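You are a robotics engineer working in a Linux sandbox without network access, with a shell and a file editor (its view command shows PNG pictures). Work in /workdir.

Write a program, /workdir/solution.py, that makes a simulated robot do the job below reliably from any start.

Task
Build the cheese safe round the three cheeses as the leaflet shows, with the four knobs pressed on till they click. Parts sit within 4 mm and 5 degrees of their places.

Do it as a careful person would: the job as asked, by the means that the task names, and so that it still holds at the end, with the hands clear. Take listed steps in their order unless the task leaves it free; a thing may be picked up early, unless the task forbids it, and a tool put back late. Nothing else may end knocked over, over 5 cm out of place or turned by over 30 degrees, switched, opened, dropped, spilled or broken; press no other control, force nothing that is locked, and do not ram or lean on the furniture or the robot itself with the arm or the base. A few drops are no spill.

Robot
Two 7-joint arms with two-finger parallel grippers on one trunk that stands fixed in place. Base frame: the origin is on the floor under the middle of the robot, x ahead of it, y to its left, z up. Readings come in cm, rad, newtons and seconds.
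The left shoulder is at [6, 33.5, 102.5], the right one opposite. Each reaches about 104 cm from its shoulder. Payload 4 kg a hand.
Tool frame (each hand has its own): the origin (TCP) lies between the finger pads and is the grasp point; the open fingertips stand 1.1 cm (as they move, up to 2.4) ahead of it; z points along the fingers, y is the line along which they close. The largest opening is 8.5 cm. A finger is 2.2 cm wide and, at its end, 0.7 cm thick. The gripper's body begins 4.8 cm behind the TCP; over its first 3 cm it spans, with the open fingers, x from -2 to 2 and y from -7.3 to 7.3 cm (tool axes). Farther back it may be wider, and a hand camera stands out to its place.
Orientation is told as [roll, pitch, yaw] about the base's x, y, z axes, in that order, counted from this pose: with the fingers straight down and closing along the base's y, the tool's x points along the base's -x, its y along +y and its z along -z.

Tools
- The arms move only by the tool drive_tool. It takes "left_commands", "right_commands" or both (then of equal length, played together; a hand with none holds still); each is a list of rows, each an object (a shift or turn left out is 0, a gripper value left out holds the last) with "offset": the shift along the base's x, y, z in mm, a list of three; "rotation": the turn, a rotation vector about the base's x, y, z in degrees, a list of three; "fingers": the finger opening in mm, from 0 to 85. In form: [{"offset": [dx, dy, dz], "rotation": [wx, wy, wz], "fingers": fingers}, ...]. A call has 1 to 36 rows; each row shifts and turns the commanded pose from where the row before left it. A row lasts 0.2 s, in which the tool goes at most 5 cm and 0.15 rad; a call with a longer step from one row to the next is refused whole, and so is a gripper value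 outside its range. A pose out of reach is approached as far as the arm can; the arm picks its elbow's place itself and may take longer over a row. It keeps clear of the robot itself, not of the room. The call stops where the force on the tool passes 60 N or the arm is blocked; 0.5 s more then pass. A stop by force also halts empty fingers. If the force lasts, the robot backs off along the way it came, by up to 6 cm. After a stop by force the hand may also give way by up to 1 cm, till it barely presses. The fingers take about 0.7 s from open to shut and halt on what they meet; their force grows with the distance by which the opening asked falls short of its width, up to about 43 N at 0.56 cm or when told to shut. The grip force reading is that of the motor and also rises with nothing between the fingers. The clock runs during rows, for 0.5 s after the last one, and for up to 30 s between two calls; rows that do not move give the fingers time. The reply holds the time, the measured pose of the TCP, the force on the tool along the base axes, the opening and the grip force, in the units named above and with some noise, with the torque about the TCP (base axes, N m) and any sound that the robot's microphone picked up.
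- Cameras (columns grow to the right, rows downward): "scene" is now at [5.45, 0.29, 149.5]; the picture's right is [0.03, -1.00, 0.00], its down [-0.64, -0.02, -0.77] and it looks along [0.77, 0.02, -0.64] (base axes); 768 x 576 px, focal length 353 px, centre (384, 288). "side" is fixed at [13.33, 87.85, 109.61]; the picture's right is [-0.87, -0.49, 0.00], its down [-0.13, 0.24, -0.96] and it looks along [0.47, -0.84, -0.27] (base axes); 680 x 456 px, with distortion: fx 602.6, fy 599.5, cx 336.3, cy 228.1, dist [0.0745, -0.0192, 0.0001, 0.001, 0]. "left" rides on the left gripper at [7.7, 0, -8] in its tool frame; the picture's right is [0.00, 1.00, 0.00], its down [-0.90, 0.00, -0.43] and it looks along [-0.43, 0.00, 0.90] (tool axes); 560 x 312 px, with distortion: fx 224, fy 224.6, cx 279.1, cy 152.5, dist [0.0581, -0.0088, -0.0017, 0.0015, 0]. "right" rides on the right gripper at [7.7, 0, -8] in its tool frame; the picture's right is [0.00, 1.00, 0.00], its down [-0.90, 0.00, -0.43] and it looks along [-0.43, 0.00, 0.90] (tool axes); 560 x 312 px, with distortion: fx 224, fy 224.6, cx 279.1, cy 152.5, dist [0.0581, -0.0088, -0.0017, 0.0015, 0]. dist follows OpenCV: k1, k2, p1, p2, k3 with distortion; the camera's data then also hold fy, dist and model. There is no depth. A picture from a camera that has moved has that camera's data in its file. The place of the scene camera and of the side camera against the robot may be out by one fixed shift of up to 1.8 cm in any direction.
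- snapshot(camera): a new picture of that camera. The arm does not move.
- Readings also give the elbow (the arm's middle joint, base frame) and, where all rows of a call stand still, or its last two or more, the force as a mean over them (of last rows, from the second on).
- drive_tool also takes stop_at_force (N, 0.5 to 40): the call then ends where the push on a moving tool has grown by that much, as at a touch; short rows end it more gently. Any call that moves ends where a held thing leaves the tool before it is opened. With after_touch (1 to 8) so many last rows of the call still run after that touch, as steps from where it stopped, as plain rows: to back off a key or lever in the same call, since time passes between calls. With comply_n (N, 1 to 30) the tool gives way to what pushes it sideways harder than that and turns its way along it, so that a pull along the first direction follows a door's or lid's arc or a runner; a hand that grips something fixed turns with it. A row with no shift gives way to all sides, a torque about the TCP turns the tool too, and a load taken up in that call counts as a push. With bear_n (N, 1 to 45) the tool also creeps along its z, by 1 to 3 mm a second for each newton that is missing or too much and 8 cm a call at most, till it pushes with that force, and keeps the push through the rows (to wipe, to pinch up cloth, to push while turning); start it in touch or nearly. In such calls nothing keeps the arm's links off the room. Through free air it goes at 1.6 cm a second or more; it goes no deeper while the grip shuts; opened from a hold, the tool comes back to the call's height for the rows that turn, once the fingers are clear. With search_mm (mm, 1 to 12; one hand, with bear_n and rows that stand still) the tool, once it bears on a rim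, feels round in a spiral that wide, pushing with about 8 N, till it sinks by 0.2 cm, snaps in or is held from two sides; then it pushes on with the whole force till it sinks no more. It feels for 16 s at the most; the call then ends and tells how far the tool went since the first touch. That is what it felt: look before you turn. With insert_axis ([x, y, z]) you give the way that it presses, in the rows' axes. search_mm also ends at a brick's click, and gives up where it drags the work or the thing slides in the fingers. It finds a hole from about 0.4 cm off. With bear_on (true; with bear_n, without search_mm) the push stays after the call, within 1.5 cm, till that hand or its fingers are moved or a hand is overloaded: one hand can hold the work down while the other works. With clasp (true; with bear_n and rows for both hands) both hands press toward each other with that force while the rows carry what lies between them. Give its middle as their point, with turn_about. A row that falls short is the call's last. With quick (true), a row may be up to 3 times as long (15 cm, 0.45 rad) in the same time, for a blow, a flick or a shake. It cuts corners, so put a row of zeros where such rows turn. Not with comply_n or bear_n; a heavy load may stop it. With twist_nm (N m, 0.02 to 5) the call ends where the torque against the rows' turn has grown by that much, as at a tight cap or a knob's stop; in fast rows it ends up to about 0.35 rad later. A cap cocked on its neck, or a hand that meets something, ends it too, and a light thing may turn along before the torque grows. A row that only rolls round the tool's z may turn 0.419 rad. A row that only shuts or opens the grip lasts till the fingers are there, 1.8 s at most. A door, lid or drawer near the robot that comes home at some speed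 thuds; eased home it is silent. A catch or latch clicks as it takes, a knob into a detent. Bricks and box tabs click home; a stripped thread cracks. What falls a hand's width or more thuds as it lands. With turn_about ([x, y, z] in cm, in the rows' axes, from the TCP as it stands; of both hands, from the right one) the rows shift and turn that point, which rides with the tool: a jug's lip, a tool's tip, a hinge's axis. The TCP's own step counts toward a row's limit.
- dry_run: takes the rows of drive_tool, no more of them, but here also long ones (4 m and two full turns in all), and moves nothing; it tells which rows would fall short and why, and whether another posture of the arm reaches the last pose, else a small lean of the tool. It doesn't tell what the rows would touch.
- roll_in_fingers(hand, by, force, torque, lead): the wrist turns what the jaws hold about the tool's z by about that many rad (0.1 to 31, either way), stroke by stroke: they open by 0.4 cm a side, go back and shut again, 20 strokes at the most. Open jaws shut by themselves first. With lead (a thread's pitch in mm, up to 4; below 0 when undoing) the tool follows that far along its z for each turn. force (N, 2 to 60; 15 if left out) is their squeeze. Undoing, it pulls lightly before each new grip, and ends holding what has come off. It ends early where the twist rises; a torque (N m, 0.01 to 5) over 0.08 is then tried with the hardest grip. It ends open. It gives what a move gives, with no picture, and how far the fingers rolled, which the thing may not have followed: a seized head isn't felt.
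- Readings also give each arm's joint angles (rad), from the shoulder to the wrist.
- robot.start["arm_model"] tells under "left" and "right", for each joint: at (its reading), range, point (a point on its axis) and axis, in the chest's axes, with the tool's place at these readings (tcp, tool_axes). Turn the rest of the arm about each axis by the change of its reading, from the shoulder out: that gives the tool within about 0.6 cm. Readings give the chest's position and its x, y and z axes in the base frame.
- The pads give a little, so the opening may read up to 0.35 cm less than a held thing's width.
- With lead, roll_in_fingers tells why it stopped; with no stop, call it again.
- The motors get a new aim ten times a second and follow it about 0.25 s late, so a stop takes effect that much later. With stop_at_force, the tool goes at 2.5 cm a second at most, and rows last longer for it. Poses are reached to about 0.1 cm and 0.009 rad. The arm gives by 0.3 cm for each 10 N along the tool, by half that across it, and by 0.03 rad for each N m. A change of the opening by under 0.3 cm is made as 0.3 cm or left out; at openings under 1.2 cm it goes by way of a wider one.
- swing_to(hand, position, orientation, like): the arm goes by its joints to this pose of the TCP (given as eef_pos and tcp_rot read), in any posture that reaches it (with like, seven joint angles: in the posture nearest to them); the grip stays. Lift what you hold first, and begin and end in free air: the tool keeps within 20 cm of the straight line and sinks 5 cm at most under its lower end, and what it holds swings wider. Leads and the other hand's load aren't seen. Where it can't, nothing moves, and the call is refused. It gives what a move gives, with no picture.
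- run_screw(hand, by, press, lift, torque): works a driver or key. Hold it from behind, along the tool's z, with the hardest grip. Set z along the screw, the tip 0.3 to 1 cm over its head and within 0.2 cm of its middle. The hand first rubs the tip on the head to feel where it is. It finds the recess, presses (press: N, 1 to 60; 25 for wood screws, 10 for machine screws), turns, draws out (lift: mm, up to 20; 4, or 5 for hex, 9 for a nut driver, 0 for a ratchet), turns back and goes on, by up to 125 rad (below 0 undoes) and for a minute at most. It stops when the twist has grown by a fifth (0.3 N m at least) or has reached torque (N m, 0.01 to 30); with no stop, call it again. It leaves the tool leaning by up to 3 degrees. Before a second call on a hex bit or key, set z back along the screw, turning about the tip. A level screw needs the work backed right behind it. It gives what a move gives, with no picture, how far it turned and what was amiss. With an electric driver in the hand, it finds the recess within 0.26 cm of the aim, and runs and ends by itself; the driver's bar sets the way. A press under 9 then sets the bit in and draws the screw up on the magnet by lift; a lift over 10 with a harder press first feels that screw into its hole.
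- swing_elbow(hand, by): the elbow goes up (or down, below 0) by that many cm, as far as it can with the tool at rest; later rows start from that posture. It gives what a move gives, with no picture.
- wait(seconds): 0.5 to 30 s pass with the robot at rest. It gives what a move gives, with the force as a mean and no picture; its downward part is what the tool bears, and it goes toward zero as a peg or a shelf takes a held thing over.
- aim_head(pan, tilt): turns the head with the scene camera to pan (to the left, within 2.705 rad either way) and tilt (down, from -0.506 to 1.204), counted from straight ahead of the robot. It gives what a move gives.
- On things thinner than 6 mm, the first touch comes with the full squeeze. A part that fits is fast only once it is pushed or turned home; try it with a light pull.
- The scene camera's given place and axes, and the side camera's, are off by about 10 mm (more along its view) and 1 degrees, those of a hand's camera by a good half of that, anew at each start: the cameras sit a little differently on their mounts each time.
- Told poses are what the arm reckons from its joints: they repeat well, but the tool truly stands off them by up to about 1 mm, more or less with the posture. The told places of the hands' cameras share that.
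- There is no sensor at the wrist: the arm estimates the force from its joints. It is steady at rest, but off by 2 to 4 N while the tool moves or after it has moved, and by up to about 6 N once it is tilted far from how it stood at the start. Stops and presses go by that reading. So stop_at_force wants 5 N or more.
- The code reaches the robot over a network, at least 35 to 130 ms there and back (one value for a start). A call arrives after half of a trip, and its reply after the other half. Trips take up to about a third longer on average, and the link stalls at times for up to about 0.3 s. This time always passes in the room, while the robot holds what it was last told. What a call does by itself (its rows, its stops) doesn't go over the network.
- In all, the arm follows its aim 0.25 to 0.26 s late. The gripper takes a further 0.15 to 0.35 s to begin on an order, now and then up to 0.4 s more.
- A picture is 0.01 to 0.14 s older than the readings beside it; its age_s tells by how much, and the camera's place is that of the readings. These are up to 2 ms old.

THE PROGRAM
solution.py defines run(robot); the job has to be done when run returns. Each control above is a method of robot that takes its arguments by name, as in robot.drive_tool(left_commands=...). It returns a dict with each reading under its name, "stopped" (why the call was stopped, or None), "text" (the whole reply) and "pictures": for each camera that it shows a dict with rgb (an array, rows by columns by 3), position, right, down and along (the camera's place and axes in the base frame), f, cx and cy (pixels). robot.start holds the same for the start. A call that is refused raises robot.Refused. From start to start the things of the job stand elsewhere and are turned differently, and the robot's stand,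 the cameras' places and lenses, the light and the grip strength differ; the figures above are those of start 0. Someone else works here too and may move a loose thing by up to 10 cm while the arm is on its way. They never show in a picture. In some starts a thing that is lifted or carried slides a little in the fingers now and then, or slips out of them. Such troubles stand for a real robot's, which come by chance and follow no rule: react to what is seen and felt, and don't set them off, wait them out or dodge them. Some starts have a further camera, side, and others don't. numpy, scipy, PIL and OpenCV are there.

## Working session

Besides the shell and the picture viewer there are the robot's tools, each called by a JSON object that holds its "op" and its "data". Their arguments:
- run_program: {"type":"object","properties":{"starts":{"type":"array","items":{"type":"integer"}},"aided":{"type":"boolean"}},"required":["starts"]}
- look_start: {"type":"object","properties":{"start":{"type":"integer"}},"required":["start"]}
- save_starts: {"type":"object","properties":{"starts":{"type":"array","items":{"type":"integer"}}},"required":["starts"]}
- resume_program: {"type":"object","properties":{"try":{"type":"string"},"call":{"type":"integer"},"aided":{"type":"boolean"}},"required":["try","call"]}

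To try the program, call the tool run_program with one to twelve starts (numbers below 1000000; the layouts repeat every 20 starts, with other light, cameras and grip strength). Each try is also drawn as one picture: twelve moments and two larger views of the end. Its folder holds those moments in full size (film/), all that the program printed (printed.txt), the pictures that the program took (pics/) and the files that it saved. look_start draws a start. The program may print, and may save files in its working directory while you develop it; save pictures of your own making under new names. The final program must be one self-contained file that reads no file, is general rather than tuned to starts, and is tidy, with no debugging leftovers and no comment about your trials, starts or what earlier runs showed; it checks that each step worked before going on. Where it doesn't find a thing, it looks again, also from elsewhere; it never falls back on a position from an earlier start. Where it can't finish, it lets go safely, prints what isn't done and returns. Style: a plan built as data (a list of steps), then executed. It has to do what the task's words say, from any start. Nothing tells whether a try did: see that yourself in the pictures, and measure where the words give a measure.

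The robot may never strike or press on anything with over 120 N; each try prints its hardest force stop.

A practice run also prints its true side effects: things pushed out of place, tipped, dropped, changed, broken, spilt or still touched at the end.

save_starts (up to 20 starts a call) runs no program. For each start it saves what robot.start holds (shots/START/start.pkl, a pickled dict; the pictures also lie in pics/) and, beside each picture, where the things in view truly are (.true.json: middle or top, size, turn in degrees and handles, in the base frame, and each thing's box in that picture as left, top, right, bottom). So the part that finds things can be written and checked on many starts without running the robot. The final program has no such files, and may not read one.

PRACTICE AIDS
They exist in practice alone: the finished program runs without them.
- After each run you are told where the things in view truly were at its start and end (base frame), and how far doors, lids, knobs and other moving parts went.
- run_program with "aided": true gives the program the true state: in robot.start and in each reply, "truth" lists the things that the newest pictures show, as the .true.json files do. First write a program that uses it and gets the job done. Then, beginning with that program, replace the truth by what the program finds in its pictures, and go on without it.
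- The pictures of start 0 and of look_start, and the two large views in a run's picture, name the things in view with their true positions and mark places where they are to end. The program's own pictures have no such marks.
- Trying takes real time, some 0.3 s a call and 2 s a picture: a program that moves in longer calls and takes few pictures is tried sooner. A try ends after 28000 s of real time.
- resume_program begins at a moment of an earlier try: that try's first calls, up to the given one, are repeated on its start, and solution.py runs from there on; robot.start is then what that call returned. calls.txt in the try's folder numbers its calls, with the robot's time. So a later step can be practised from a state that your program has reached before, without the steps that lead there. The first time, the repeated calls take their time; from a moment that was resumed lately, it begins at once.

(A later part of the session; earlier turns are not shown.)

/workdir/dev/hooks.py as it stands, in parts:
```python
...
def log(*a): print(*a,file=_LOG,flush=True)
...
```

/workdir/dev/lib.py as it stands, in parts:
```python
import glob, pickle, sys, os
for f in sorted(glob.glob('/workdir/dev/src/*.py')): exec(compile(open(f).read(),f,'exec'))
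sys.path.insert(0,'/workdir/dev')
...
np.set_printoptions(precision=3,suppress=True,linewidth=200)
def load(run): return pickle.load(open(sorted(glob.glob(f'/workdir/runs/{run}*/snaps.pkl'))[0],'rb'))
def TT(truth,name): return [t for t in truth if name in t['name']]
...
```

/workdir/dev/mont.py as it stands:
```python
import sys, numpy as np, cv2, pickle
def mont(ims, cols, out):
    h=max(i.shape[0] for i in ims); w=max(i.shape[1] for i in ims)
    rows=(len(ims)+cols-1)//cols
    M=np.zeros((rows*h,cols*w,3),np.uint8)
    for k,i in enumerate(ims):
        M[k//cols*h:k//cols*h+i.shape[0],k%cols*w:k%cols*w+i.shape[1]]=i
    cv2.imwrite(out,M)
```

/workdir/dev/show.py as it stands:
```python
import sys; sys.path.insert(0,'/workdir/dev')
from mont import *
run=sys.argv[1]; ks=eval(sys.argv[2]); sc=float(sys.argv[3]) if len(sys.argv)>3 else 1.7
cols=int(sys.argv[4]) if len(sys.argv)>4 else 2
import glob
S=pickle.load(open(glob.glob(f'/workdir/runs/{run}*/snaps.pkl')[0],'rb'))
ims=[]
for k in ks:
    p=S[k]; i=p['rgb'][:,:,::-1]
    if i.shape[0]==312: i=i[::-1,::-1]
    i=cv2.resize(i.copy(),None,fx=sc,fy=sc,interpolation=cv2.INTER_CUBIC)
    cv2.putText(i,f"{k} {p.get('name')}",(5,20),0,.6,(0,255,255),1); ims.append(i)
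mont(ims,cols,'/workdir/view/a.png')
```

```bash
cd /workdir && ls runs | tail -3 && cut -c1-260 runs/015_start31/log.txt
```

```text
013_start31
014_start31
015_start31
== move the arms aside  (call 0, 0 s real)
== find the floor  (call 7, 5 s real)
  p0 hints [[54.0, 6.0], [51.0, 5.0]]
  p1 safe True (53.19 5.54 74.00 y7.6 t0.0) 0.88 0.39 0.38 0.34 0.32 [([53.2, 5.3, 75.3], -82.0, 0)]
== find the posts, panels, door and knobs  (call 12, 9 s real)
  p2 hints [[41.0, -33.0], [42.0, -38.0], [40.0, -28.0], [39.0, -22.0], [53.0, -28.0], [46.0, -26.0], [61.0, -26.0], [47.0, -32.0]]
  p3 recognise post ['(45.87 -30.90 74.50 y-78.4 t0.3)0.88', '(43.80 -20.53 74.42 y-78.6 t0.3)0.87', '(44.84 -25.77 74.46 y10.0 t0.2)0.81', '(46.90 -36.10 74.43 y10.6 t0.5)0.72'] | 0.88 0.87 0.81 0.72 0.63
  p3 recognise knob ['(40.67 -37.30 74.40 y-0.0 t0.0)0.89', '(39.62 -32.13 74.40 y-0.0 t0.0)0.85', '(38.63 -26.92 74.40 y-0.0 t0.0)0.81', '(37.65 -21.76 74.41 y-0.0 t0.0)0.77'] | 0.89 0.85 0.81 0.77 0.48
  p3 recognise panel ['(59.24 -25.69 74.55 y10.7 t1.7)0.75', '(51.11 -27.13 74.41 y11.2 t1.8)0.73', '(51.70 -29.75 74.41 y11.3 t1.4)0.57'] | 0.75 0.73 0.68 0.60 0.57
  p3 recognise door ['(59.72 -28.23 74.41 y4.5 t0.6)0.53'] | 0.53 0.47 0.31 0.29 0.26
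== bring the floor within reach  (call 18, 16 s real)
    #21 t46 r {'stop_at_force': 12} [64.15, 6.96, 76.12] F [-1.0, -1.0, 0.8] w 8.52 0.1  
    #22 t48 r {'stop_at_force': 25} [59.36, 6.42, 76.36] F [3.0, 1.4, 2.4] w 8.52 0.2  
  p4 safe True (48.77 4.96 74.00 y7.1 t0.0) 0.51 0.28 0.28 0.25 0.23 [([48.7, 4.8, 75.3], -82.0, 0)]
== calibrate the left camera  (call 27, 22 s real)
  p5 safe True (48.40 5.09 74.00 y7.5 t0.0) 0.80 0.80 0.27 0.24 0.22 [([48.7, 4.8, 75.3], -82.0, 0)]
  p6 safe True (48.74 5.18 74.00 y7.5 t0.0) 0.91 0.91 0.27 0.19 0.18 [([48.7, 4.8, 75.3], -82.0, 0)]
  p7 safe True (48.90 4.88 74.00 y7.6 t0.0) 0.84 0.84 0.30 0.29 0.29 [([48.7, 4.8, 75.3], -82.0, 0)]
  p8 safe True (49.03 4.79 74.00 y7.6 t0.0) 0.92 0.91 0.24 0.20 0.19 [([48.7, 4.8, 75.3], -82.0, 0)]
  p9 safe True (48.80 4.60 74.00 y7.6 t0.0) 0.66 0.64 0.32 0.31 0.29 [([48.7, 4.8, 75.3], -82.0, 0)]
  p10 safe True (48.54 4.41 74.00 y7.6 t0.0) 0.86 0.86 0.37 0.32 0.28 [([48.7, 4.8, 75.3], -82.0, 0)]
  calibrate [0.14 0.28 -0.19 | -0.4 -0.0 -0.3] (48.57 4.78 74.01 y7.8 t0.0) 0.019
== calibrate the right camera  (call 58, 40 s real)
  p11 safe True (49.11 4.60 74.00 y7.0 t0.0) 0.53 0.49 0.33 0.25 0.25 [([48.7, 4.8, 75.3], -82.0, 0)]
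  p12 safe True (48.75 4.77 74.00 y7.1 t0.0) 0.49 0.48 0.29 0.20 0.20 [([48.7, 4.8, 75.3], -82.0, 0)]
  p13 safe True (48.80 4.92 74.00 y7.1 t0.0) 0.56 0.43 0.32 0.29 0.28 [([48.7, 4.8, 75.3], -82.0, 0)]
  p14 safe True (48.43 5.24 74.00 y7.0 t0.0) 0.46 0.44 0.29 0.29 0.25 [([48.7, 4.8, 75.3], -82.0, 0)]
  p15 safe True (48.54 5.03 74.00 y7.0 t0.0) 0.48 0.43 0.30 0.29 0.28 [([48.7, 4.8, 75.3], -82.0, 0)]
  p16 safe True (48.55 4.76 74.00 y7.1 t0.0) 0.52 0.49 0.25 0.25 0.20 [([48.7, 4.8, 75.3], -82.0, 0)]
  calibrate [0.17 -0.08 0.49 | 0.0 0.3 -0.3] (48.69 4.75 74.08 y7.4 t0.0) 0.035
== back left post  (call 89, 57 s real)
  choose (43.80 -20.53 74.42 y-78.6 t0.3) pick h-79 lean 10 pitch 0 -> h7 cost 2.2
  p17 recognise post ['(43.84 -21.06 74.35 y-78.3 t0.4)0.87'] | 0.87 0.67 0.52 0.52 0.44
    #94 t144 r 40.0 [43.84, -20.26, 95.38] F [-1.1, 0.3, 1.5] w 4.05 0.0  
    settle 0 [ 0.01 -0.01 -0.05] J [ 0.8  0.4  0.5  1.9 -0.   0.9 -1.7]
    #96 t149 r {'stop_at_force': 12} [43.81, -20.85, 85.26] F [-1.2, -0.2, 2.8] w 4.05 0.0  
    settle 0 [-0.02 -0.    0.11] J [ 0.8  0.5  0.5  1.9 -0.1  0.8 -1.6]
    #97 t150 r 0.0 [43.81, -20.85, 85.28] F [-1.2, -0.1, 2.9] w 2.19 27.0  
  p18 held [-0.11 -0.03 0.04 | 0.1 0.3 -0.1] 0.95 0.70 0.55 0.58
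  p18 safe True (48.64 4.74 74.00 y7.5 t0.0) 0.88 [([48.7, 4.8, 75.3], -82.0, 0)]
    settle 0 [-0.   -0.02 -0.03] J [ 0.9  0.9  0.1  1.   0.   1.1 -0.7]
    #106 t163 r {'stop_at_force': 7} [54.73, 12.83, 86.86] F [0.1, -0.9, 0.6] w 2.19 26.9  
    #107 t165 r {'stop_at_force': 8} [54.75, 12.87, 85.79] F [-0.3, -0.1, 3.3] w 2.19 26.6  
    #108 t166 r 30.0 [54.72, 12.86, 85.68] F [-0.2, 1.0, 2.5] w 3.0 0.0  
  p19 safe True (48.64 4.78 74.00 y7.4 t0.0) 0.89 0.89 0.36 0.31 0.29 [([48.7, 4.8, 75.3], -82.0, 0)]
  p19 inspect [-0.02 -0.01 -0.09 | -0.1 -0.1 0.1] 0.89 [([54.8, 12.9, 81.9], 8.0, 0), ([44.9, -26.1, 81.4], 12.0, 0), ([46.0, -31.2, 81.4], -78.0, 0), ([47.0, -36.3, 81.4], 12.0, 0)]
== back right post  (call 113, 73 s real)
  choose (45.87 -30.90 74.50 y-78.4 t0.3) pick h-78 lean 0 pitch 0 -> h-83 cost 0.0
  p20 recognise post ['(45.94 -31.20 74.37 y-78.4 t0.3)0.87'] | 0.87 0.64 0.57 0.48 0.48
    #117 t178 r 40.0 [45.74, -30.92, 95.35] F [0.9, -0.1, 2.1] w 3.99 0.0  
    settle 0 [-0.02 -0.02 -0.05] J [ 0.4  0.4  0.5  1.9 -0.2  0.9 -1.2]
    #119 t183 r {'stop_at_force': 12} [45.98, -31.15, 85.28] F [-2.1, -0.5, 1.7] w 3.99 0.0  
    settle 0 [ 0.02 -0.    0.09] J [ 0.4  0.5  0.5  2.  -0.3  0.8 -1.1]
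    #120 t184 r 0.0 [45.98, -31.15, 85.3] F [-2.1, -0.5, 1.6] w 2.19 27.2  
  p21 held [-0.07 -0.04 -0.04 | -0.2 -0.5 -0.0] 0.95 0.69 0.61 0.51
  p21 safe True (48.69 4.80 74.00 y7.3 t0.0) 0.92 [([48.7, 4.8, 75.3], -82.0, 0)]
    settle 4 [-0.02  0.05  0.  ] J [ 0.7  0.8  0.4  1.2 -0.3  1.2 -1.8]
    #133 t201 r {'stop_at_force': 7} [56.76, -1.58, 86.93] F [-1.0, -0.4, 2.2] w 2.19 26.6  
    #134 t203 r {'stop_at_force': 8} [56.78, -1.6, 85.81] F [0.3, 1.7, 1.9] w 2.19 27.7  
    #135 t204 r 30.0 [56.77, -1.6, 85.78] F [0.6, -1.0, 1.9] w 3.0 0.0  
  p22 safe True (48.71 4.78 74.00 y7.4 t0.0) 0.89 0.88 0.43 0.38 0.34 [([48.7, 4.8, 75.3], -82.0, 0)]
  p22 inspect [-0.05 -0.01 -0.06 | -0.1 -0.0 -0.2] 0.85 [([54.8, 12.9, 81.9], 8.0, 0), ([44.9, -26.1, 81.4], 12.0, 0), ([56.8, -1.4, 81.9], -82.0, 0), ([47.0, -36.3, 81.4], 12.0, 0)]
== front left post  (call 140, 94 s real)
  choose (44.84 -25.77 74.46 y10.0 t0.2) pick h-80 lean 0 pitch 0 -> h7 cost 0.2
  p23 recognise post ['(44.91 -26.14 74.36 y11.5 t0.4)0.85'] | 0.85 0.69 0.67 0.59 0.53
    #144 t215 r 40.0 [44.83, -25.77, 95.4] F [-0.3, -0.2, 0.0] w 4.05 0.1  
    settle 0 [-0.04 -0.03 -0.04] J [ 0.5  0.4  0.5  1.9 -0.2  0.9 -1.3]
    #146 t219 r {'stop_at_force': 12} [44.85, -26.05, 85.29] F [-0.6, 0.2, 1.6] w 4.05 0.0  
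    settle 1 [ 0.05  0.02 -0.03] J [ 0.5  0.5  0.4  2.  -0.3  0.7 -1.2]
    #148 t222 r 0.0 [44.96, -26.05, 85.17] F [-0.7, -0.8, 1.9] w 2.19 26.5  
  p24 held [-0.10 -0.06 0.07 | -0.1 0.2 -0.1] 0.83 0.71 0.64 0.62
  p24 safe True (48.68 4.67 74.00 y7.4 t0.0) 0.83 [([48.7, 4.8, 75.3], -82.0, 0)]
    settle 7 [0.02 0.07 0.04] J [ 0.9  0.7  0.1  1.3 -0.1  1.1 -0.7]
    #164 t240 r {'stop_at_force': 7} [40.57, 10.91, 86.59] F [-1.9, -0.6, 2.1] w 2.19 26.6  
    #165 t242 r {'stop_at_force': 8} [40.56, 10.93, 85.69] F [-1.8, -0.9, 4.3] w 2.19 27.1  
    #166 t243 r 30.0 [40.59, 10.84, 85.6] F [-0.8, -1.4, 1.5] w 3.0 0.1  
  p25 safe True (48.65 4.69 74.00 y7.3 t0.0) 0.84 0.84 0.36 [([48.7, 4.8, 75.3], -82.0, 0)]
  p25 inspect [-0.02 0.04 -0.01 | 0.0 0.1 0.1] 0.85 [([54.8, 12.9, 81.9], 8.0, 0), ([40.6, 11.0, 81.9], 98.0, 0), ([56.8, -1.4, 81.9], -82.0, 0), ([47.0, -36.3, 81.4], 12.0, 0)]
== front right post  (call 171, 115 s real)
  choose (46.90 -36.10 74.43 y10.6 t0.5) pick h-79 lean 0 pitch 0 -> h97 cost 0.4
  p26 recognise post ['(47.04 -36.33 74.34 y11.4 t0.4)0.85'] | 0.85 0.70 0.65 0.58 0.52
    #175 t255 r 40.0 [46.82, -36.13, 95.4] F [-2.1, -1.2, 1.2] w 4.05 0.1  
    settle 0 [-0.01 -0.03  0.  ] J [ 0.3  0.4  0.5  1.8 -0.3  0.9 -1. ]
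    #177 t260 r {'stop_at_force': 12} [47.0, -36.26, 85.15] F [-0.4, 0.3, 1.4] w 4.05 0.0  
    settle 0 [-0.04 -0.02 -0.01] J [ 0.3  0.5  0.5  1.9 -0.3  0.8 -1. ]
    #178 t261 r 0.0 [47.01, -36.28, 85.15] F [-0.9, 0.1, 1.5] w 2.19 26.1  
  p27 held [-0.02 0.15 0.02 | -0.4 -0.0 -0.1] 0.88 0.64 0.64 0.51
  p27 safe True (48.76 4.72 74.00 y7.4 t0.0) 0.87 [([48.7, 4.8, 75.3], -82.0, 0)]
    settle 2 [0.01 0.04 0.03] J [ 0.6  0.6 -0.1  1.7  0.1  0.9  0.9]
    #189 t278 r {'stop_at_force': 7} [42.48, -3.1, 86.8] F [-1.6, -0.7, 0.9] w 2.19 27.2  
    #190 t280 r {'stop_at_force': 8} [42.46, -3.11, 85.66] F [-1.0, 0.5, 2.8] w 2.19 26.8  
    #191 t281 r 30.0 [42.46, -3.11, 85.65] F [-0.2, -0.1, 2.4] w 3.0 0.0  
  p28 safe True (48.73 4.73 74.00 y7.5 t0.0) 0.87 0.65 0.61 0.42 0.36 [([48.7, 4.8, 75.3], -82.0, 0)]
  p28 inspect [0.04 0.05 0.02 | 0.2 -0.2 -0.5] 0.88 [([54.8, 12.9, 81.9], 8.0, 0), ([40.6, 11.0, 81.9], 98.0, 0), ([56.8, -1.4, 81.9], -82.0, 0), ([42.5, -3.3, 81.9], -172.0, 0)]
== find the cheeses and the roof  (call 196, 136 s real)
  p29 hints [[42.0, 30.0], [57.0, 38.0], [42.0, 37.0], [41.0, 45.0], [65.0, 31.0], [61.0, -25.0], [94.0, 30.0], [58.0, 40.0]]
  p30 recognise roof ['(56.76 36.81 74.40 y0.9 t0.0)0.93'] | 0.93 0.68 0.68 0.68 0.42
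  p30 recognise gouda ['(41.15 29.17 74.38 y-178.2 t0.0)0.82'] | 0.82 0.82 0.54 0.54 0.51
  p30 recognise camembert ['(40.94 43.89 74.34 y-0.0 t0.0)0.82'] | 0.82 0.59 0.41 0.36 0.25
  p30 recognise wedge ['(41.12 36.06 74.38 y1.5 t0.0)0.83'] | 0.83 0.41 0.35 0.24 0.23
== camembert  (call 203, 149 s real)
  choose (40.94 43.89 74.34 y-0.0 t0.0) pick h90 lean 0 pitch 0 -> h97 cost 0.0
  p31 recognise camembert [] | 0.20
  p32 hints [[42.0, 30.0], [57.0, 38.0], [42.0, 37.0], [65.0, 31.0], [42.0, 42.0], [61.0, -25.0], [38.0, 46.0], [58.0, 40.0]]
  p33 recognise roof ['(56.77 36.84 74.41 y0.8 t0.0)0.89'] | 0.89 0.78 0.64 0.63 0.47
  p33 recognise gouda ['(41.16 29.18 74.35 y-178.5 t0.0)0.85'] | 0.85 0.85 0.43 0.43 0.38
  p33 recognise camembert ['(40.97 40.89 74.35 y-0.0 t0.0)0.77'] | 0.77 0.49 0.36 0.34 0.30
  p33 recognise wedge ['(41.13 36.09 74.39 y0.9 t0.0)0.81'] | 0.81 0.45 0.43 0.42 0.00
  choose (40.97 40.89 74.35 y-0.0 t0.0) pick h90 lean 0 pitch 0 -> h97 cost 0.0
  p34 recognise camembert ['(40.95 40.96 74.43 y-0.0 t0.0)0.77'] | 0.77 0.36 0.30 0.17 0.17
    #219 t332 l 72.0 [40.98, 40.93, 83.34] F [0.7, 0.0, 0.5] w 7.23 0.0  
    settle 0 [-0.01 -0.   -0.07] J [-0.2  0.5  0.1  2.1 -0.1  0.5 -1.3]
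    #221 t335 l {'stop_at_force': 12} [40.89, 41.01, 77.26] F [-0.7, 0.3, -1.3] w 7.23 0.0  
    settle 2 [0.04 0.04 0.01] J [-0.2  0.6  0.   2.1 -0.1  0.4 -1.3]
    #224 t339 l 0.0 [41.02, 41.01, 77.33] F [-1.0, 0.2, 3.0] w 4.71 23.7  
    #225 t340 l 72.0 [41.01, 41.0, 77.22] F [-0.7, 0.4, 0.0] w 7.2 0.0  
  TROUBLE Trouble('the fingers missed the camembert')
calls 226 real 173
```

View /workdir/runs/015_start31/film.png

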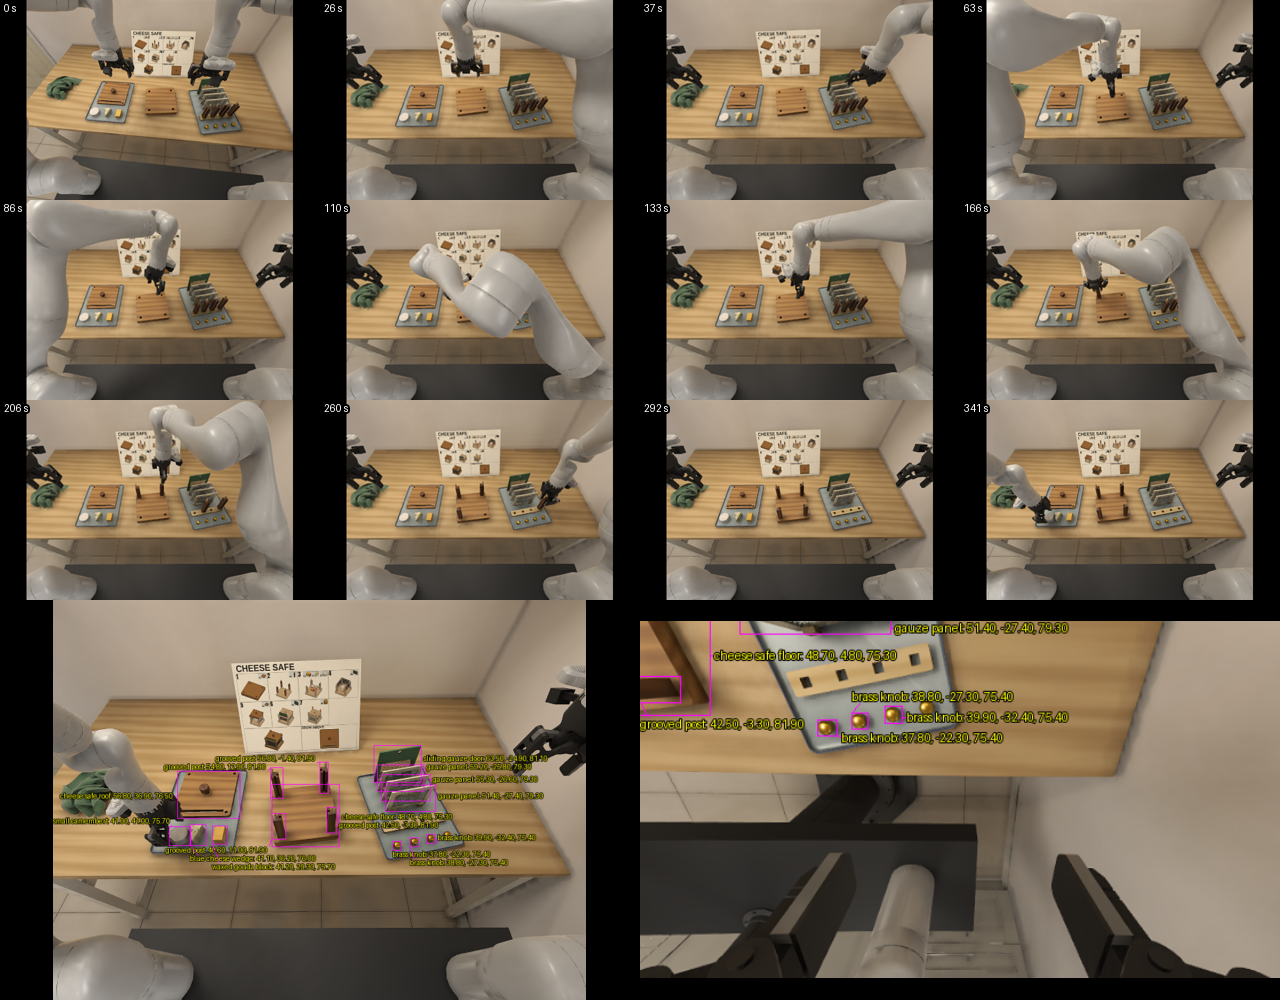

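```bash
cd /workdir && head -5 runs/015_start31/calls.txt; sed -n '200,230p' runs/015_start31/calls.txt | cut -c1-200; python3 dev/show.py 015 '[30,31,33,34]' 1.3 2
```

```text
1 1.0 s drive_tool
2 1.8 s drive_tool
3 9.5 s swing_to
4 10.2 s drive_tool
5 11.0 s drive_tool
200 292.1 s snapshot
201 297.4 s drive_tool
202 298.5 s wait
203 298.6 s snapshot
204 306.3 s drive_tool
205 307.5 s drive_tool
206 308.6 s wait
207 308.6 s snapshot
208 310.1 s drive_tool
209 313.0 s drive_tool
210 314.1 s wait
211 314.2 s snapshot
212 319.8 s drive_tool
213 320.9 s wait
214 321.1 s snapshot
215 328.5 s drive_tool
216 329.7 s drive_tool
217 330.8 s wait
218 330.9 s snapshot
219 332.3 s drive_tool
220 333.1 s drive_tool
221 334.9 s drive_tool
222 335.7 s drive_tool
223 336.5 s drive_tool
224 338.6 s drive_tool
225 339.7 s drive_tool
226 340.5 s drive_tool
```

View /workdir/view/a.png

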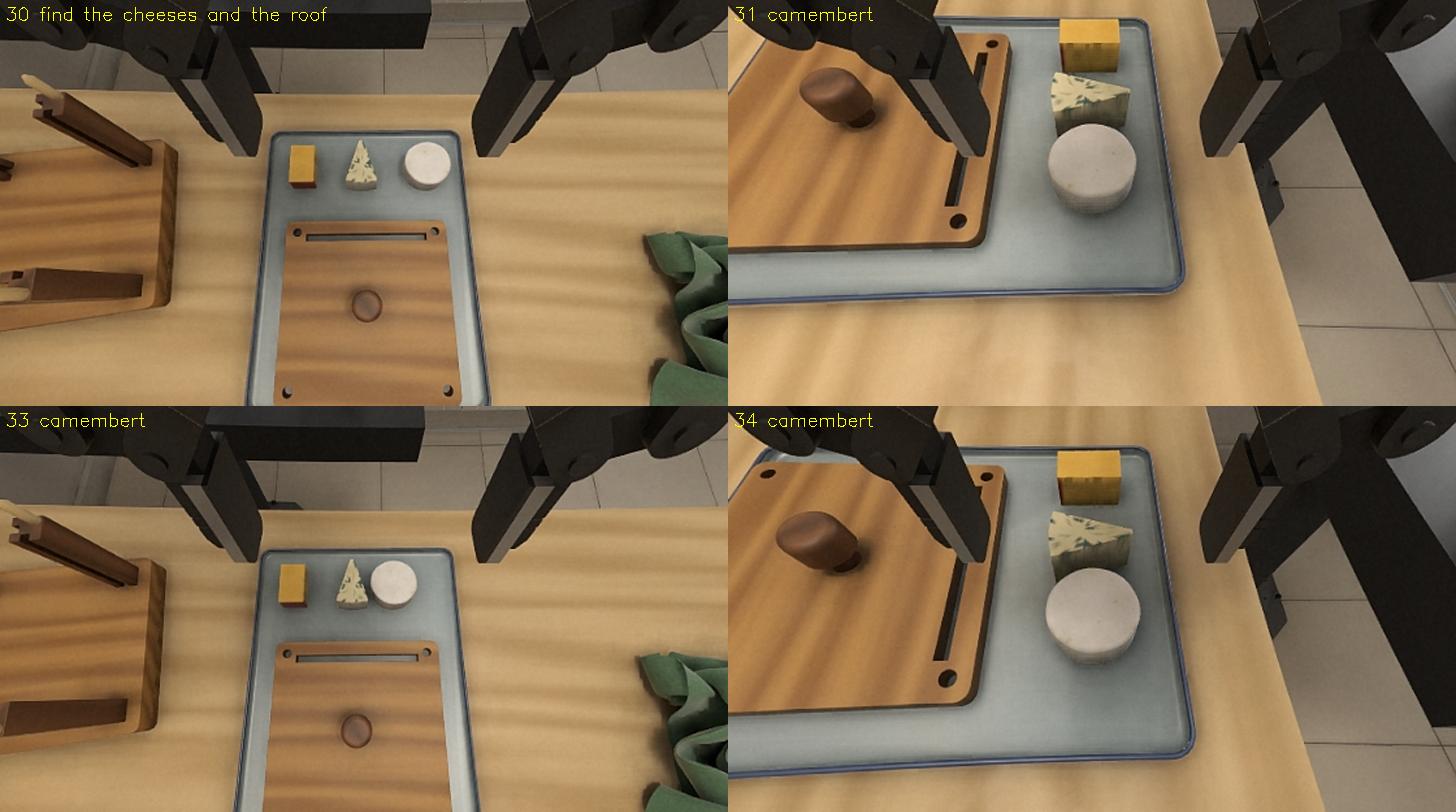

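```bash
cd /workdir && cat > dev/build.py <<'E'
"""build.py [final] [resume RUN STEP] [extra.py ...]"""
import glob,sys,pickle,base64
args=sys.argv[1:]
s='\n\n'.join(open(f).read().strip('\n')+'\n' for f in sorted(glob.glob('/workdir/dev/src/*.py')))
if 'final' not in args:
    s+=open('/workdir/dev/hooks.py').read()
    if 'resume' in args:
        k=args.index('resume'); run,step=args[k+1:k+3]; del args[k:k+3]
        folder=sorted(glob.glob(f'/workdir/runs/{run}*'))[0]
        st=[x for x in pickle.load(open(folder+'/states.pkl','rb')) if step in x['what']][0]
        print(folder.split('/')[-1],'call',st['n'],st['what'])
        s+='\n_ST["resume"]=pickle.loads(__import__("base64").b64decode(%r))\n'%base64.b64encode(pickle.dumps(st))
    for f in args: s+='\n'+open(f).read()
open('/workdir/solution.py','w').write(s); compile(s,'solution.py','exec'); print(len(s.splitlines()),'lines')
E
cat > dev/e15.py <<'E'
def run(robot):
    def d(**k): 
        r=robot.drive_tool(left_commands=[k]); return r
    for w in (57,54,51,48,57,53,57,52,57,53.5,57):
        r=d(fingers=w); r2=robot.wait(seconds=1)
        log(w,r['left_width'],r['left_grip_force'],r2['left_width'],r2['left_grip_force'],r2['left_force'],r['text'][:0])
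    r=d(fingers=72); log(r['text'])
    robot.drive_tool(left_commands=[{'offset':[0,0,20]}]*2)
    p=robot.snapshot(camera='left')
    log(p.get('truth'))
E
python3 dev/build.py dev/e15.py
```

```text
1277 lines
```

{"op": "resume_program", "data": {"try": "015_start31", "call": 223, "aided": true}}

```text
start 31: the program ran to its end; ended at 371 s after 25 calls; force stops 0; side effects: none; picture: runs/016_start31/film.png
truly, at the start (base frame, cm): cheese safe floor middle [53.2, 5.3, 75.3], turned -82.0 degrees; grooved post middle [43.8, -21.0, 81.4], turned -78.0 degrees; grooved post middle [44.9, -26.1, 81.4], turned 12.0 degrees; grooved post middle [46.0, -31.2, 81.4], turned -78.0 degrees; grooved post middle [47.0, -36.3, 81.4], turned 12.0 degrees; gauze panel middle [51.4, -27.4, 79.3], turned -78.0 degrees; gauze panel middle [55.3, -26.6, 79.3], turned -78.0 degrees; gauze panel middle [59.2, -25.8, 79.3], turned -78.0 degrees; sliding gauze door middle [63.4, -24.9, 81.1], turned -78.0 degrees; small camembert middle [41.0, 44.0, 75.7], turned 1.0 degrees; blue cheese wedge middle [41.1, 36.2, 76.0], turned 1.0 degrees; waxed gouda block middle [41.2, 29.3, 75.7], turned 1.0 degrees; cheese safe roof middle [56.8, 36.9, 76.5], turned -89.0 degrees; brass knob middle [37.8, -22.3, 75.4], turned -78.0 degrees; brass knob middle [38.8, -27.3, 75.4], turned -78.0 degrees; brass knob middle [39.9, -32.4, 75.4], turned -78.0 degrees
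truly, at the end (base frame, cm): cheese safe floor middle [48.7, 4.8, 75.3], turned -82.0 degrees; grooved post middle [54.8, 12.9, 81.9], turned 8.0 degrees; grooved post middle [40.6, 11.0, 81.9], turned 98.0 degrees; grooved post middle [56.8, -1.4, 81.9], turned -82.0 degrees; grooved post middle [42.5, -3.3, 81.9], turned -172.0 degrees; gauze panel middle [51.4, -27.4, 79.3], turned -78.0 degrees; gauze panel middle [55.3, -26.6, 79.3], turned -78.0 degrees; gauze panel middle [59.2, -25.8, 79.3], turned -78.0 degrees; sliding gauze door middle [63.5, -24.9, 81.1], turned -78.0 degrees; small camembert middle [41.0, 41.0, 75.7], turned -1.0 degrees; blue cheese wedge middle [41.1, 36.2, 76.0], turned 1.0 degrees; waxed gouda block middle [41.2, 29.3, 75.7], turned 1.0 degrees; cheese safe roof middle [56.8, 36.9, 76.5], turned -89.0 degrees; brass knob middle [37.8, -22.3, 75.4], turned -78.0 degrees; brass knob middle [38.8, -27.3, 75.4], turned -78.0 degrees; brass knob middle [39.9, -32.4, 75.4], turned -78.0 degrees
```

```bash
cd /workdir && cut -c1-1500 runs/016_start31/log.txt
```

```text
57 5.73 0.0 5.73 0.1 [-0.5, 0.7, 0.1] 
54 5.43 0.1 5.43 0.1 [-0.5, 0.8, 0.1] 
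51 4.95 19.4 5.19 2.6 [-0.2, 0.9, 0.1] 
48 5.07 6.9 5.07 7.7 [0.0, 1.2, -0.3] 
57 5.73 0.2 5.73 0.1 [0.1, 1.0, -0.3] 
53 5.31 0.1 5.31 0.0 [0.0, 1.1, -0.3] 
57 5.73 0.1 5.73 0.1 [0.0, 1.1, -0.3] 
52 5.28 1.4 5.28 0.4 [-0.2, 1.2, 0.1] 
57 5.76 0.1 5.76 0.1 [0.0, 1.2, -0.2] 
53.5 5.37 0.1 5.37 0.1 [0.0, 1.1, -0.2] 
57 5.76 0.1 5.76 0.1 [0.0, 1.2, -0.1] 
clock: 369.5
left_eef_pos: [40.97, 41.0, 77.26]
left_tcp_rot: [-0.002, -0.002, -1.571]
left_force: [0.0, 1.3, -0.1]
left_mean force: [0.02, 1.24, -0.19]
left_moment: [-0.23, 0.18, 0.12]
left_width: 7.23
left_grip_force: 0.1
left_joint angles: [-0.195, 0.6, 0.047, 2.145, -0.072, 0.401, -1.271]
left_elbow: [29.2, 38.21, 137.22]
right_eef_pos: [38.06, -42.08, 107.97]
right_tcp_rot: [-0.002, 0.002, -3.14]
right_force: [-2.0, -0.1, 0.9]
right_mean force: [-1.77, -0.15, 0.73]
right_moment: [0.09, -0.31, -0.09]
right_width: 8.52
right_grip_force: 0.1
right_joint angles: [0.049, 0.049, 0.353, 1.703, -0.019, 1.393, 0.309]
right_elbow: [8.3, -33.5, 144.51]
left joints allow a turn about the tool's z of: [5.585, -2.967]
chest position: [-0.0, 0.0, 102.46]
chest axes: [[1.0, 0.0, 0.0], [0.0, 1.0, 0.0], [0.0, 0.0, 1.0]]
head pan, tilt: [0.002, 0.951]
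[{'name': 'cheese safe floor', 'centre': [48.7, 4.8, 75.3], 'size': [19.0, 19.0, 2.6], 'yaw': -82.0, 'tilt': 0, 'foot_top_z': [74.0, 76.6]}, {'name': 'grooved post', 'centre': [54.8, 12.9, 81.9], 'size': [2.2, 2.2, 14.1], 'yaw': 8.0, 'tilt': 0, 'foot_top_z': [74.9, 89.0]}, {'name': 'grooved post', 'centre': [40.6, 11.0, 81.9], 'size': [2.2, 2.2, 14.1], 'yaw': 98.0, 'tilt': 0, 'foot_top_z': [74.9, 89.0]}, {'name': 'grooved post', 'centre': [56.8, -1.4, 81.9], 'size': [2.2, 2.2, 14.1], 'yaw': -82.0, 'tilt': 0, 'foot_top_z': [74.9, 89.0]}, {'name': 'grooved post', 'centre': [42.5, -3.3, 81.9], 'size': [2.2, 2.2, 14.1], 'yaw': -172.0, 'tilt': 0, 'foot_top_z': [74.9, 89.0]}, {'name': 'gauze panel', 'centre': [51.4, -27.4, 79.3], 'size': [13.2, 0.5, 9.8], 'yaw': -78.0, 'tilt': 0, 'foot_top_z': [74.4, 84.2]}, {'name': 'gauze panel', 'centre': [55.3, -26.6, 79.3], 'size': [13.2, 0.5, 9.8], 'yaw': -78.0, 'tilt': 0, 'foot_top_z': [74.4, 84.2]}, {'name': 'gauze panel', 'centre': [59.2, -25.8, 79.3], 'size': [13.2, 0.5, 9.8], 'yaw': -78.0, 'tilt': 0, 'foot_top_z': [74.4, 84.2]}, {'name': 'sliding gauze door', 'centre': [63.5, -24.9, 81.1], 'size': [13.2, 0.5, 13.4], 'yaw': -78.0, 'tilt': 3, 'foot_top_z': [74.4, 87.8]}, {'name': 'small camembert', 'centre': [41.0, 41.0, 75.7], 'size': [5.4, 5.4, 2.6], 'yaw': -1.0, 'tilt': 0, 'foot_top_z': [74.4, 77.0]}, {'name': 'blue cheese wedge', 'centre': [41.1, 36.2, 76.0], 'size': [5.2, 3.6, 3.2], 'yaw': 1.0, 'tilt': 0, 'foot_top_z': [74.4, 77.6]}, 
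```

```bash
cd /workdir && cat runs/016_start31/calls.txt | tail -26 | head -12; grep -h -o "w [0-9.]* [0-9][0-9]\.[0-9]" runs/01[0-4]*/log.txt | sort | uniq -c | sort -rn | head; cat > dev/e15.py <<'E'
def run(robot):
    def d(**k): 
        r=robot.drive_tool(left_commands=[k]); return r
    t=robot.start['clock']
    for w in (69,66,62.5,59.5,57,72,51.5,57,51.5,55,51.5,60,51,57,51,54.5,51,57,50.5,57,54,51,57):
        r=d(fingers=w); r2=robot.wait(seconds=.5); r3=robot.wait(seconds=1)
        log(w,'%.2f'%(r['clock']-t),r['left_width'],r['left_grip_force'],'|',r2['left_width'],r2['left_grip_force'],'|',r3['left_width'],r3['left_grip_force']); t=r3['clock']
E
python3 dev/build.py dev/e15.py
```

```text
223 336.5 s drive_tool
224 337.7 s drive_tool
225 339.3 s wait
226 340.6 s drive_tool
227 342.1 s wait
228 343.6 s drive_tool
229 345.3 s wait
230 347.1 s drive_tool
231 348.7 s wait
232 350.1 s drive_tool
233 351.7 s wait
234 353.0 s drive_tool
      1 w 0.0 22.2
      1 w 0.0 21.4
1274 lines
```

{"op": "resume_program", "data": {"try": "015_start31", "call": 223}}

```text
start 31: the program ran to its end; ended at 427 s after 69 calls; force stops 0; side effects: none; picture: runs/017_start31/film.png
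truly, at the start (base frame, cm): cheese safe floor middle [53.2, 5.3, 75.3], turned -82.0 degrees; grooved post middle [43.8, -21.0, 81.4], turned -78.0 degrees; grooved post middle [44.9, -26.1, 81.4], turned 12.0 degrees; grooved post middle [46.0, -31.2, 81.4], turned -78.0 degrees; grooved post middle [47.0, -36.3, 81.4], turned 12.0 degrees; gauze panel middle [51.4, -27.4, 79.3], turned -78.0 degrees; gauze panel middle [55.3, -26.6, 79.3], turned -78.0 degrees; gauze panel middle [59.2, -25.8, 79.3], turned -78.0 degrees; sliding gauze door middle [63.4, -24.9, 81.1], turned -78.0 degrees; small camembert middle [41.0, 44.0, 75.7], turned 1.0 degrees; blue cheese wedge middle [41.1, 36.2, 76.0], turned 1.0 degrees; waxed gouda block middle [41.2, 29.3, 75.7], turned 1.0 degrees; cheese safe roof middle [56.8, 36.9, 76.5], turned -89.0 degrees; brass knob middle [37.8, -22.3, 75.4], turned -78.0 degrees; brass knob middle [38.8, -27.3, 75.4], turned -78.0 degrees; brass knob middle [39.9, -32.4, 75.4], turned -78.0 degrees
truly, at the end (base frame, cm): cheese safe floor middle [48.7, 4.8, 75.3], turned -82.0 degrees; grooved post middle [54.8, 12.9, 81.9], turned 8.0 degrees; grooved post middle [40.6, 11.0, 81.9], turned 98.0 degrees; grooved post middle [56.8, -1.4, 81.9], turned -82.0 degrees; grooved post middle [42.5, -3.3, 81.9], turned -172.0 degrees; gauze panel middle [51.4, -27.4, 79.3], turned -78.0 degrees; gauze panel middle [55.3, -26.6, 79.3], turned -78.0 degrees; gauze panel middle [59.2, -25.8, 79.3], turned -78.0 degrees; sliding gauze door middle [63.5, -24.9, 81.1], turned -78.0 degrees; small camembert middle [41.0, 41.0, 75.7], turned -1.0 degrees; blue cheese wedge middle [41.1, 36.2, 76.0], turned 1.0 degrees; waxed gouda block middle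 [41.2, 29.3, 75.7], turned 1.0 degrees; cheese safe roof middle [56.8, 36.9, 76.5], turned -89.0 degrees; brass knob middle [37.8, -22.3, 75.4], turned -78.0 degrees; brass knob middle [38.8, -27.3, 75.4], turned -78.0 degrees; brass knob middle [39.9, -32.4, 75.4], turned -78.0 degrees
```

```bash
cd /workdir && cut -c1-200 runs/017_start31/log.txt; grep -h "grip" runs/01[0-1]*/printed.txt | head -20 | cut -c1-200
```

```text
69 1.30 6.93 0.0 | 6.93 0.1 | 6.93 0.1
66 1.30 6.63 0.1 | 6.63 0.1 | 6.63 0.0
62.5 1.30 6.24 0.1 | 6.24 0.0 | 6.24 0.1
59.5 1.30 5.91 0.0 | 5.91 0.0 | 5.91 0.1
57 1.30 5.64 0.1 | 5.64 0.1 | 5.64 0.0
72 1.10 7.23 0.0 | 7.23 0.1 | 7.23 0.0
51.5 1.20 5.25 2.0 | 5.25 2.0 | 5.25 2.1
57 1.20 5.73 0.1 | 5.73 0.0 | 5.73 0.1
51.5 2.00 5.25 2.8 | 5.25 1.6 | 5.25 1.8
55 1.30 5.52 0.2 | 5.52 0.1 | 5.52 0.1
51.5 1.30 5.01 0.8 | 5.25 2.2 | 5.25 2.4
60 0.90 6.0 0.0 | 6.0 0.0 | 6.0 0.1
51 1.00 5.19 2.4 | 5.25 2.8 | 5.25 2.5
57 1.00 5.67 0.1 | 5.67 0.1 | 5.67 0.1
51 1.20 5.19 2.3 | 5.19 1.9 | 5.19 2.3
54.5 1.30 5.49 0.1 | 5.49 0.1 | 5.49 0.2
51 1.30 5.19 2.8 | 5.19 2.4 | 5.19 2.6
57 1.20 5.67 0.0 | 5.67 0.0 | 5.67 0.0
50.5 1.40 5.16 3.9 | 5.16 3.5 | 5.16 3.6
57 1.00 5.73 0.0 | 5.73 0.1 | 5.73 0.0
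54 1.30 5.43 0.2 | 5.43 0.0 | 5.43 0.0
51 1.30 5.16 3.9 | 5.16 3.9 | 5.16 3.8
57 0.90 5.73 0.0 | 5.73 0.0 | 5.73 0.1
```

```bash
cd /workdir && python3 dev/show.py 015 '[3,17,18,19,27,28]' 1.3 2
```

```text
(no output)
```

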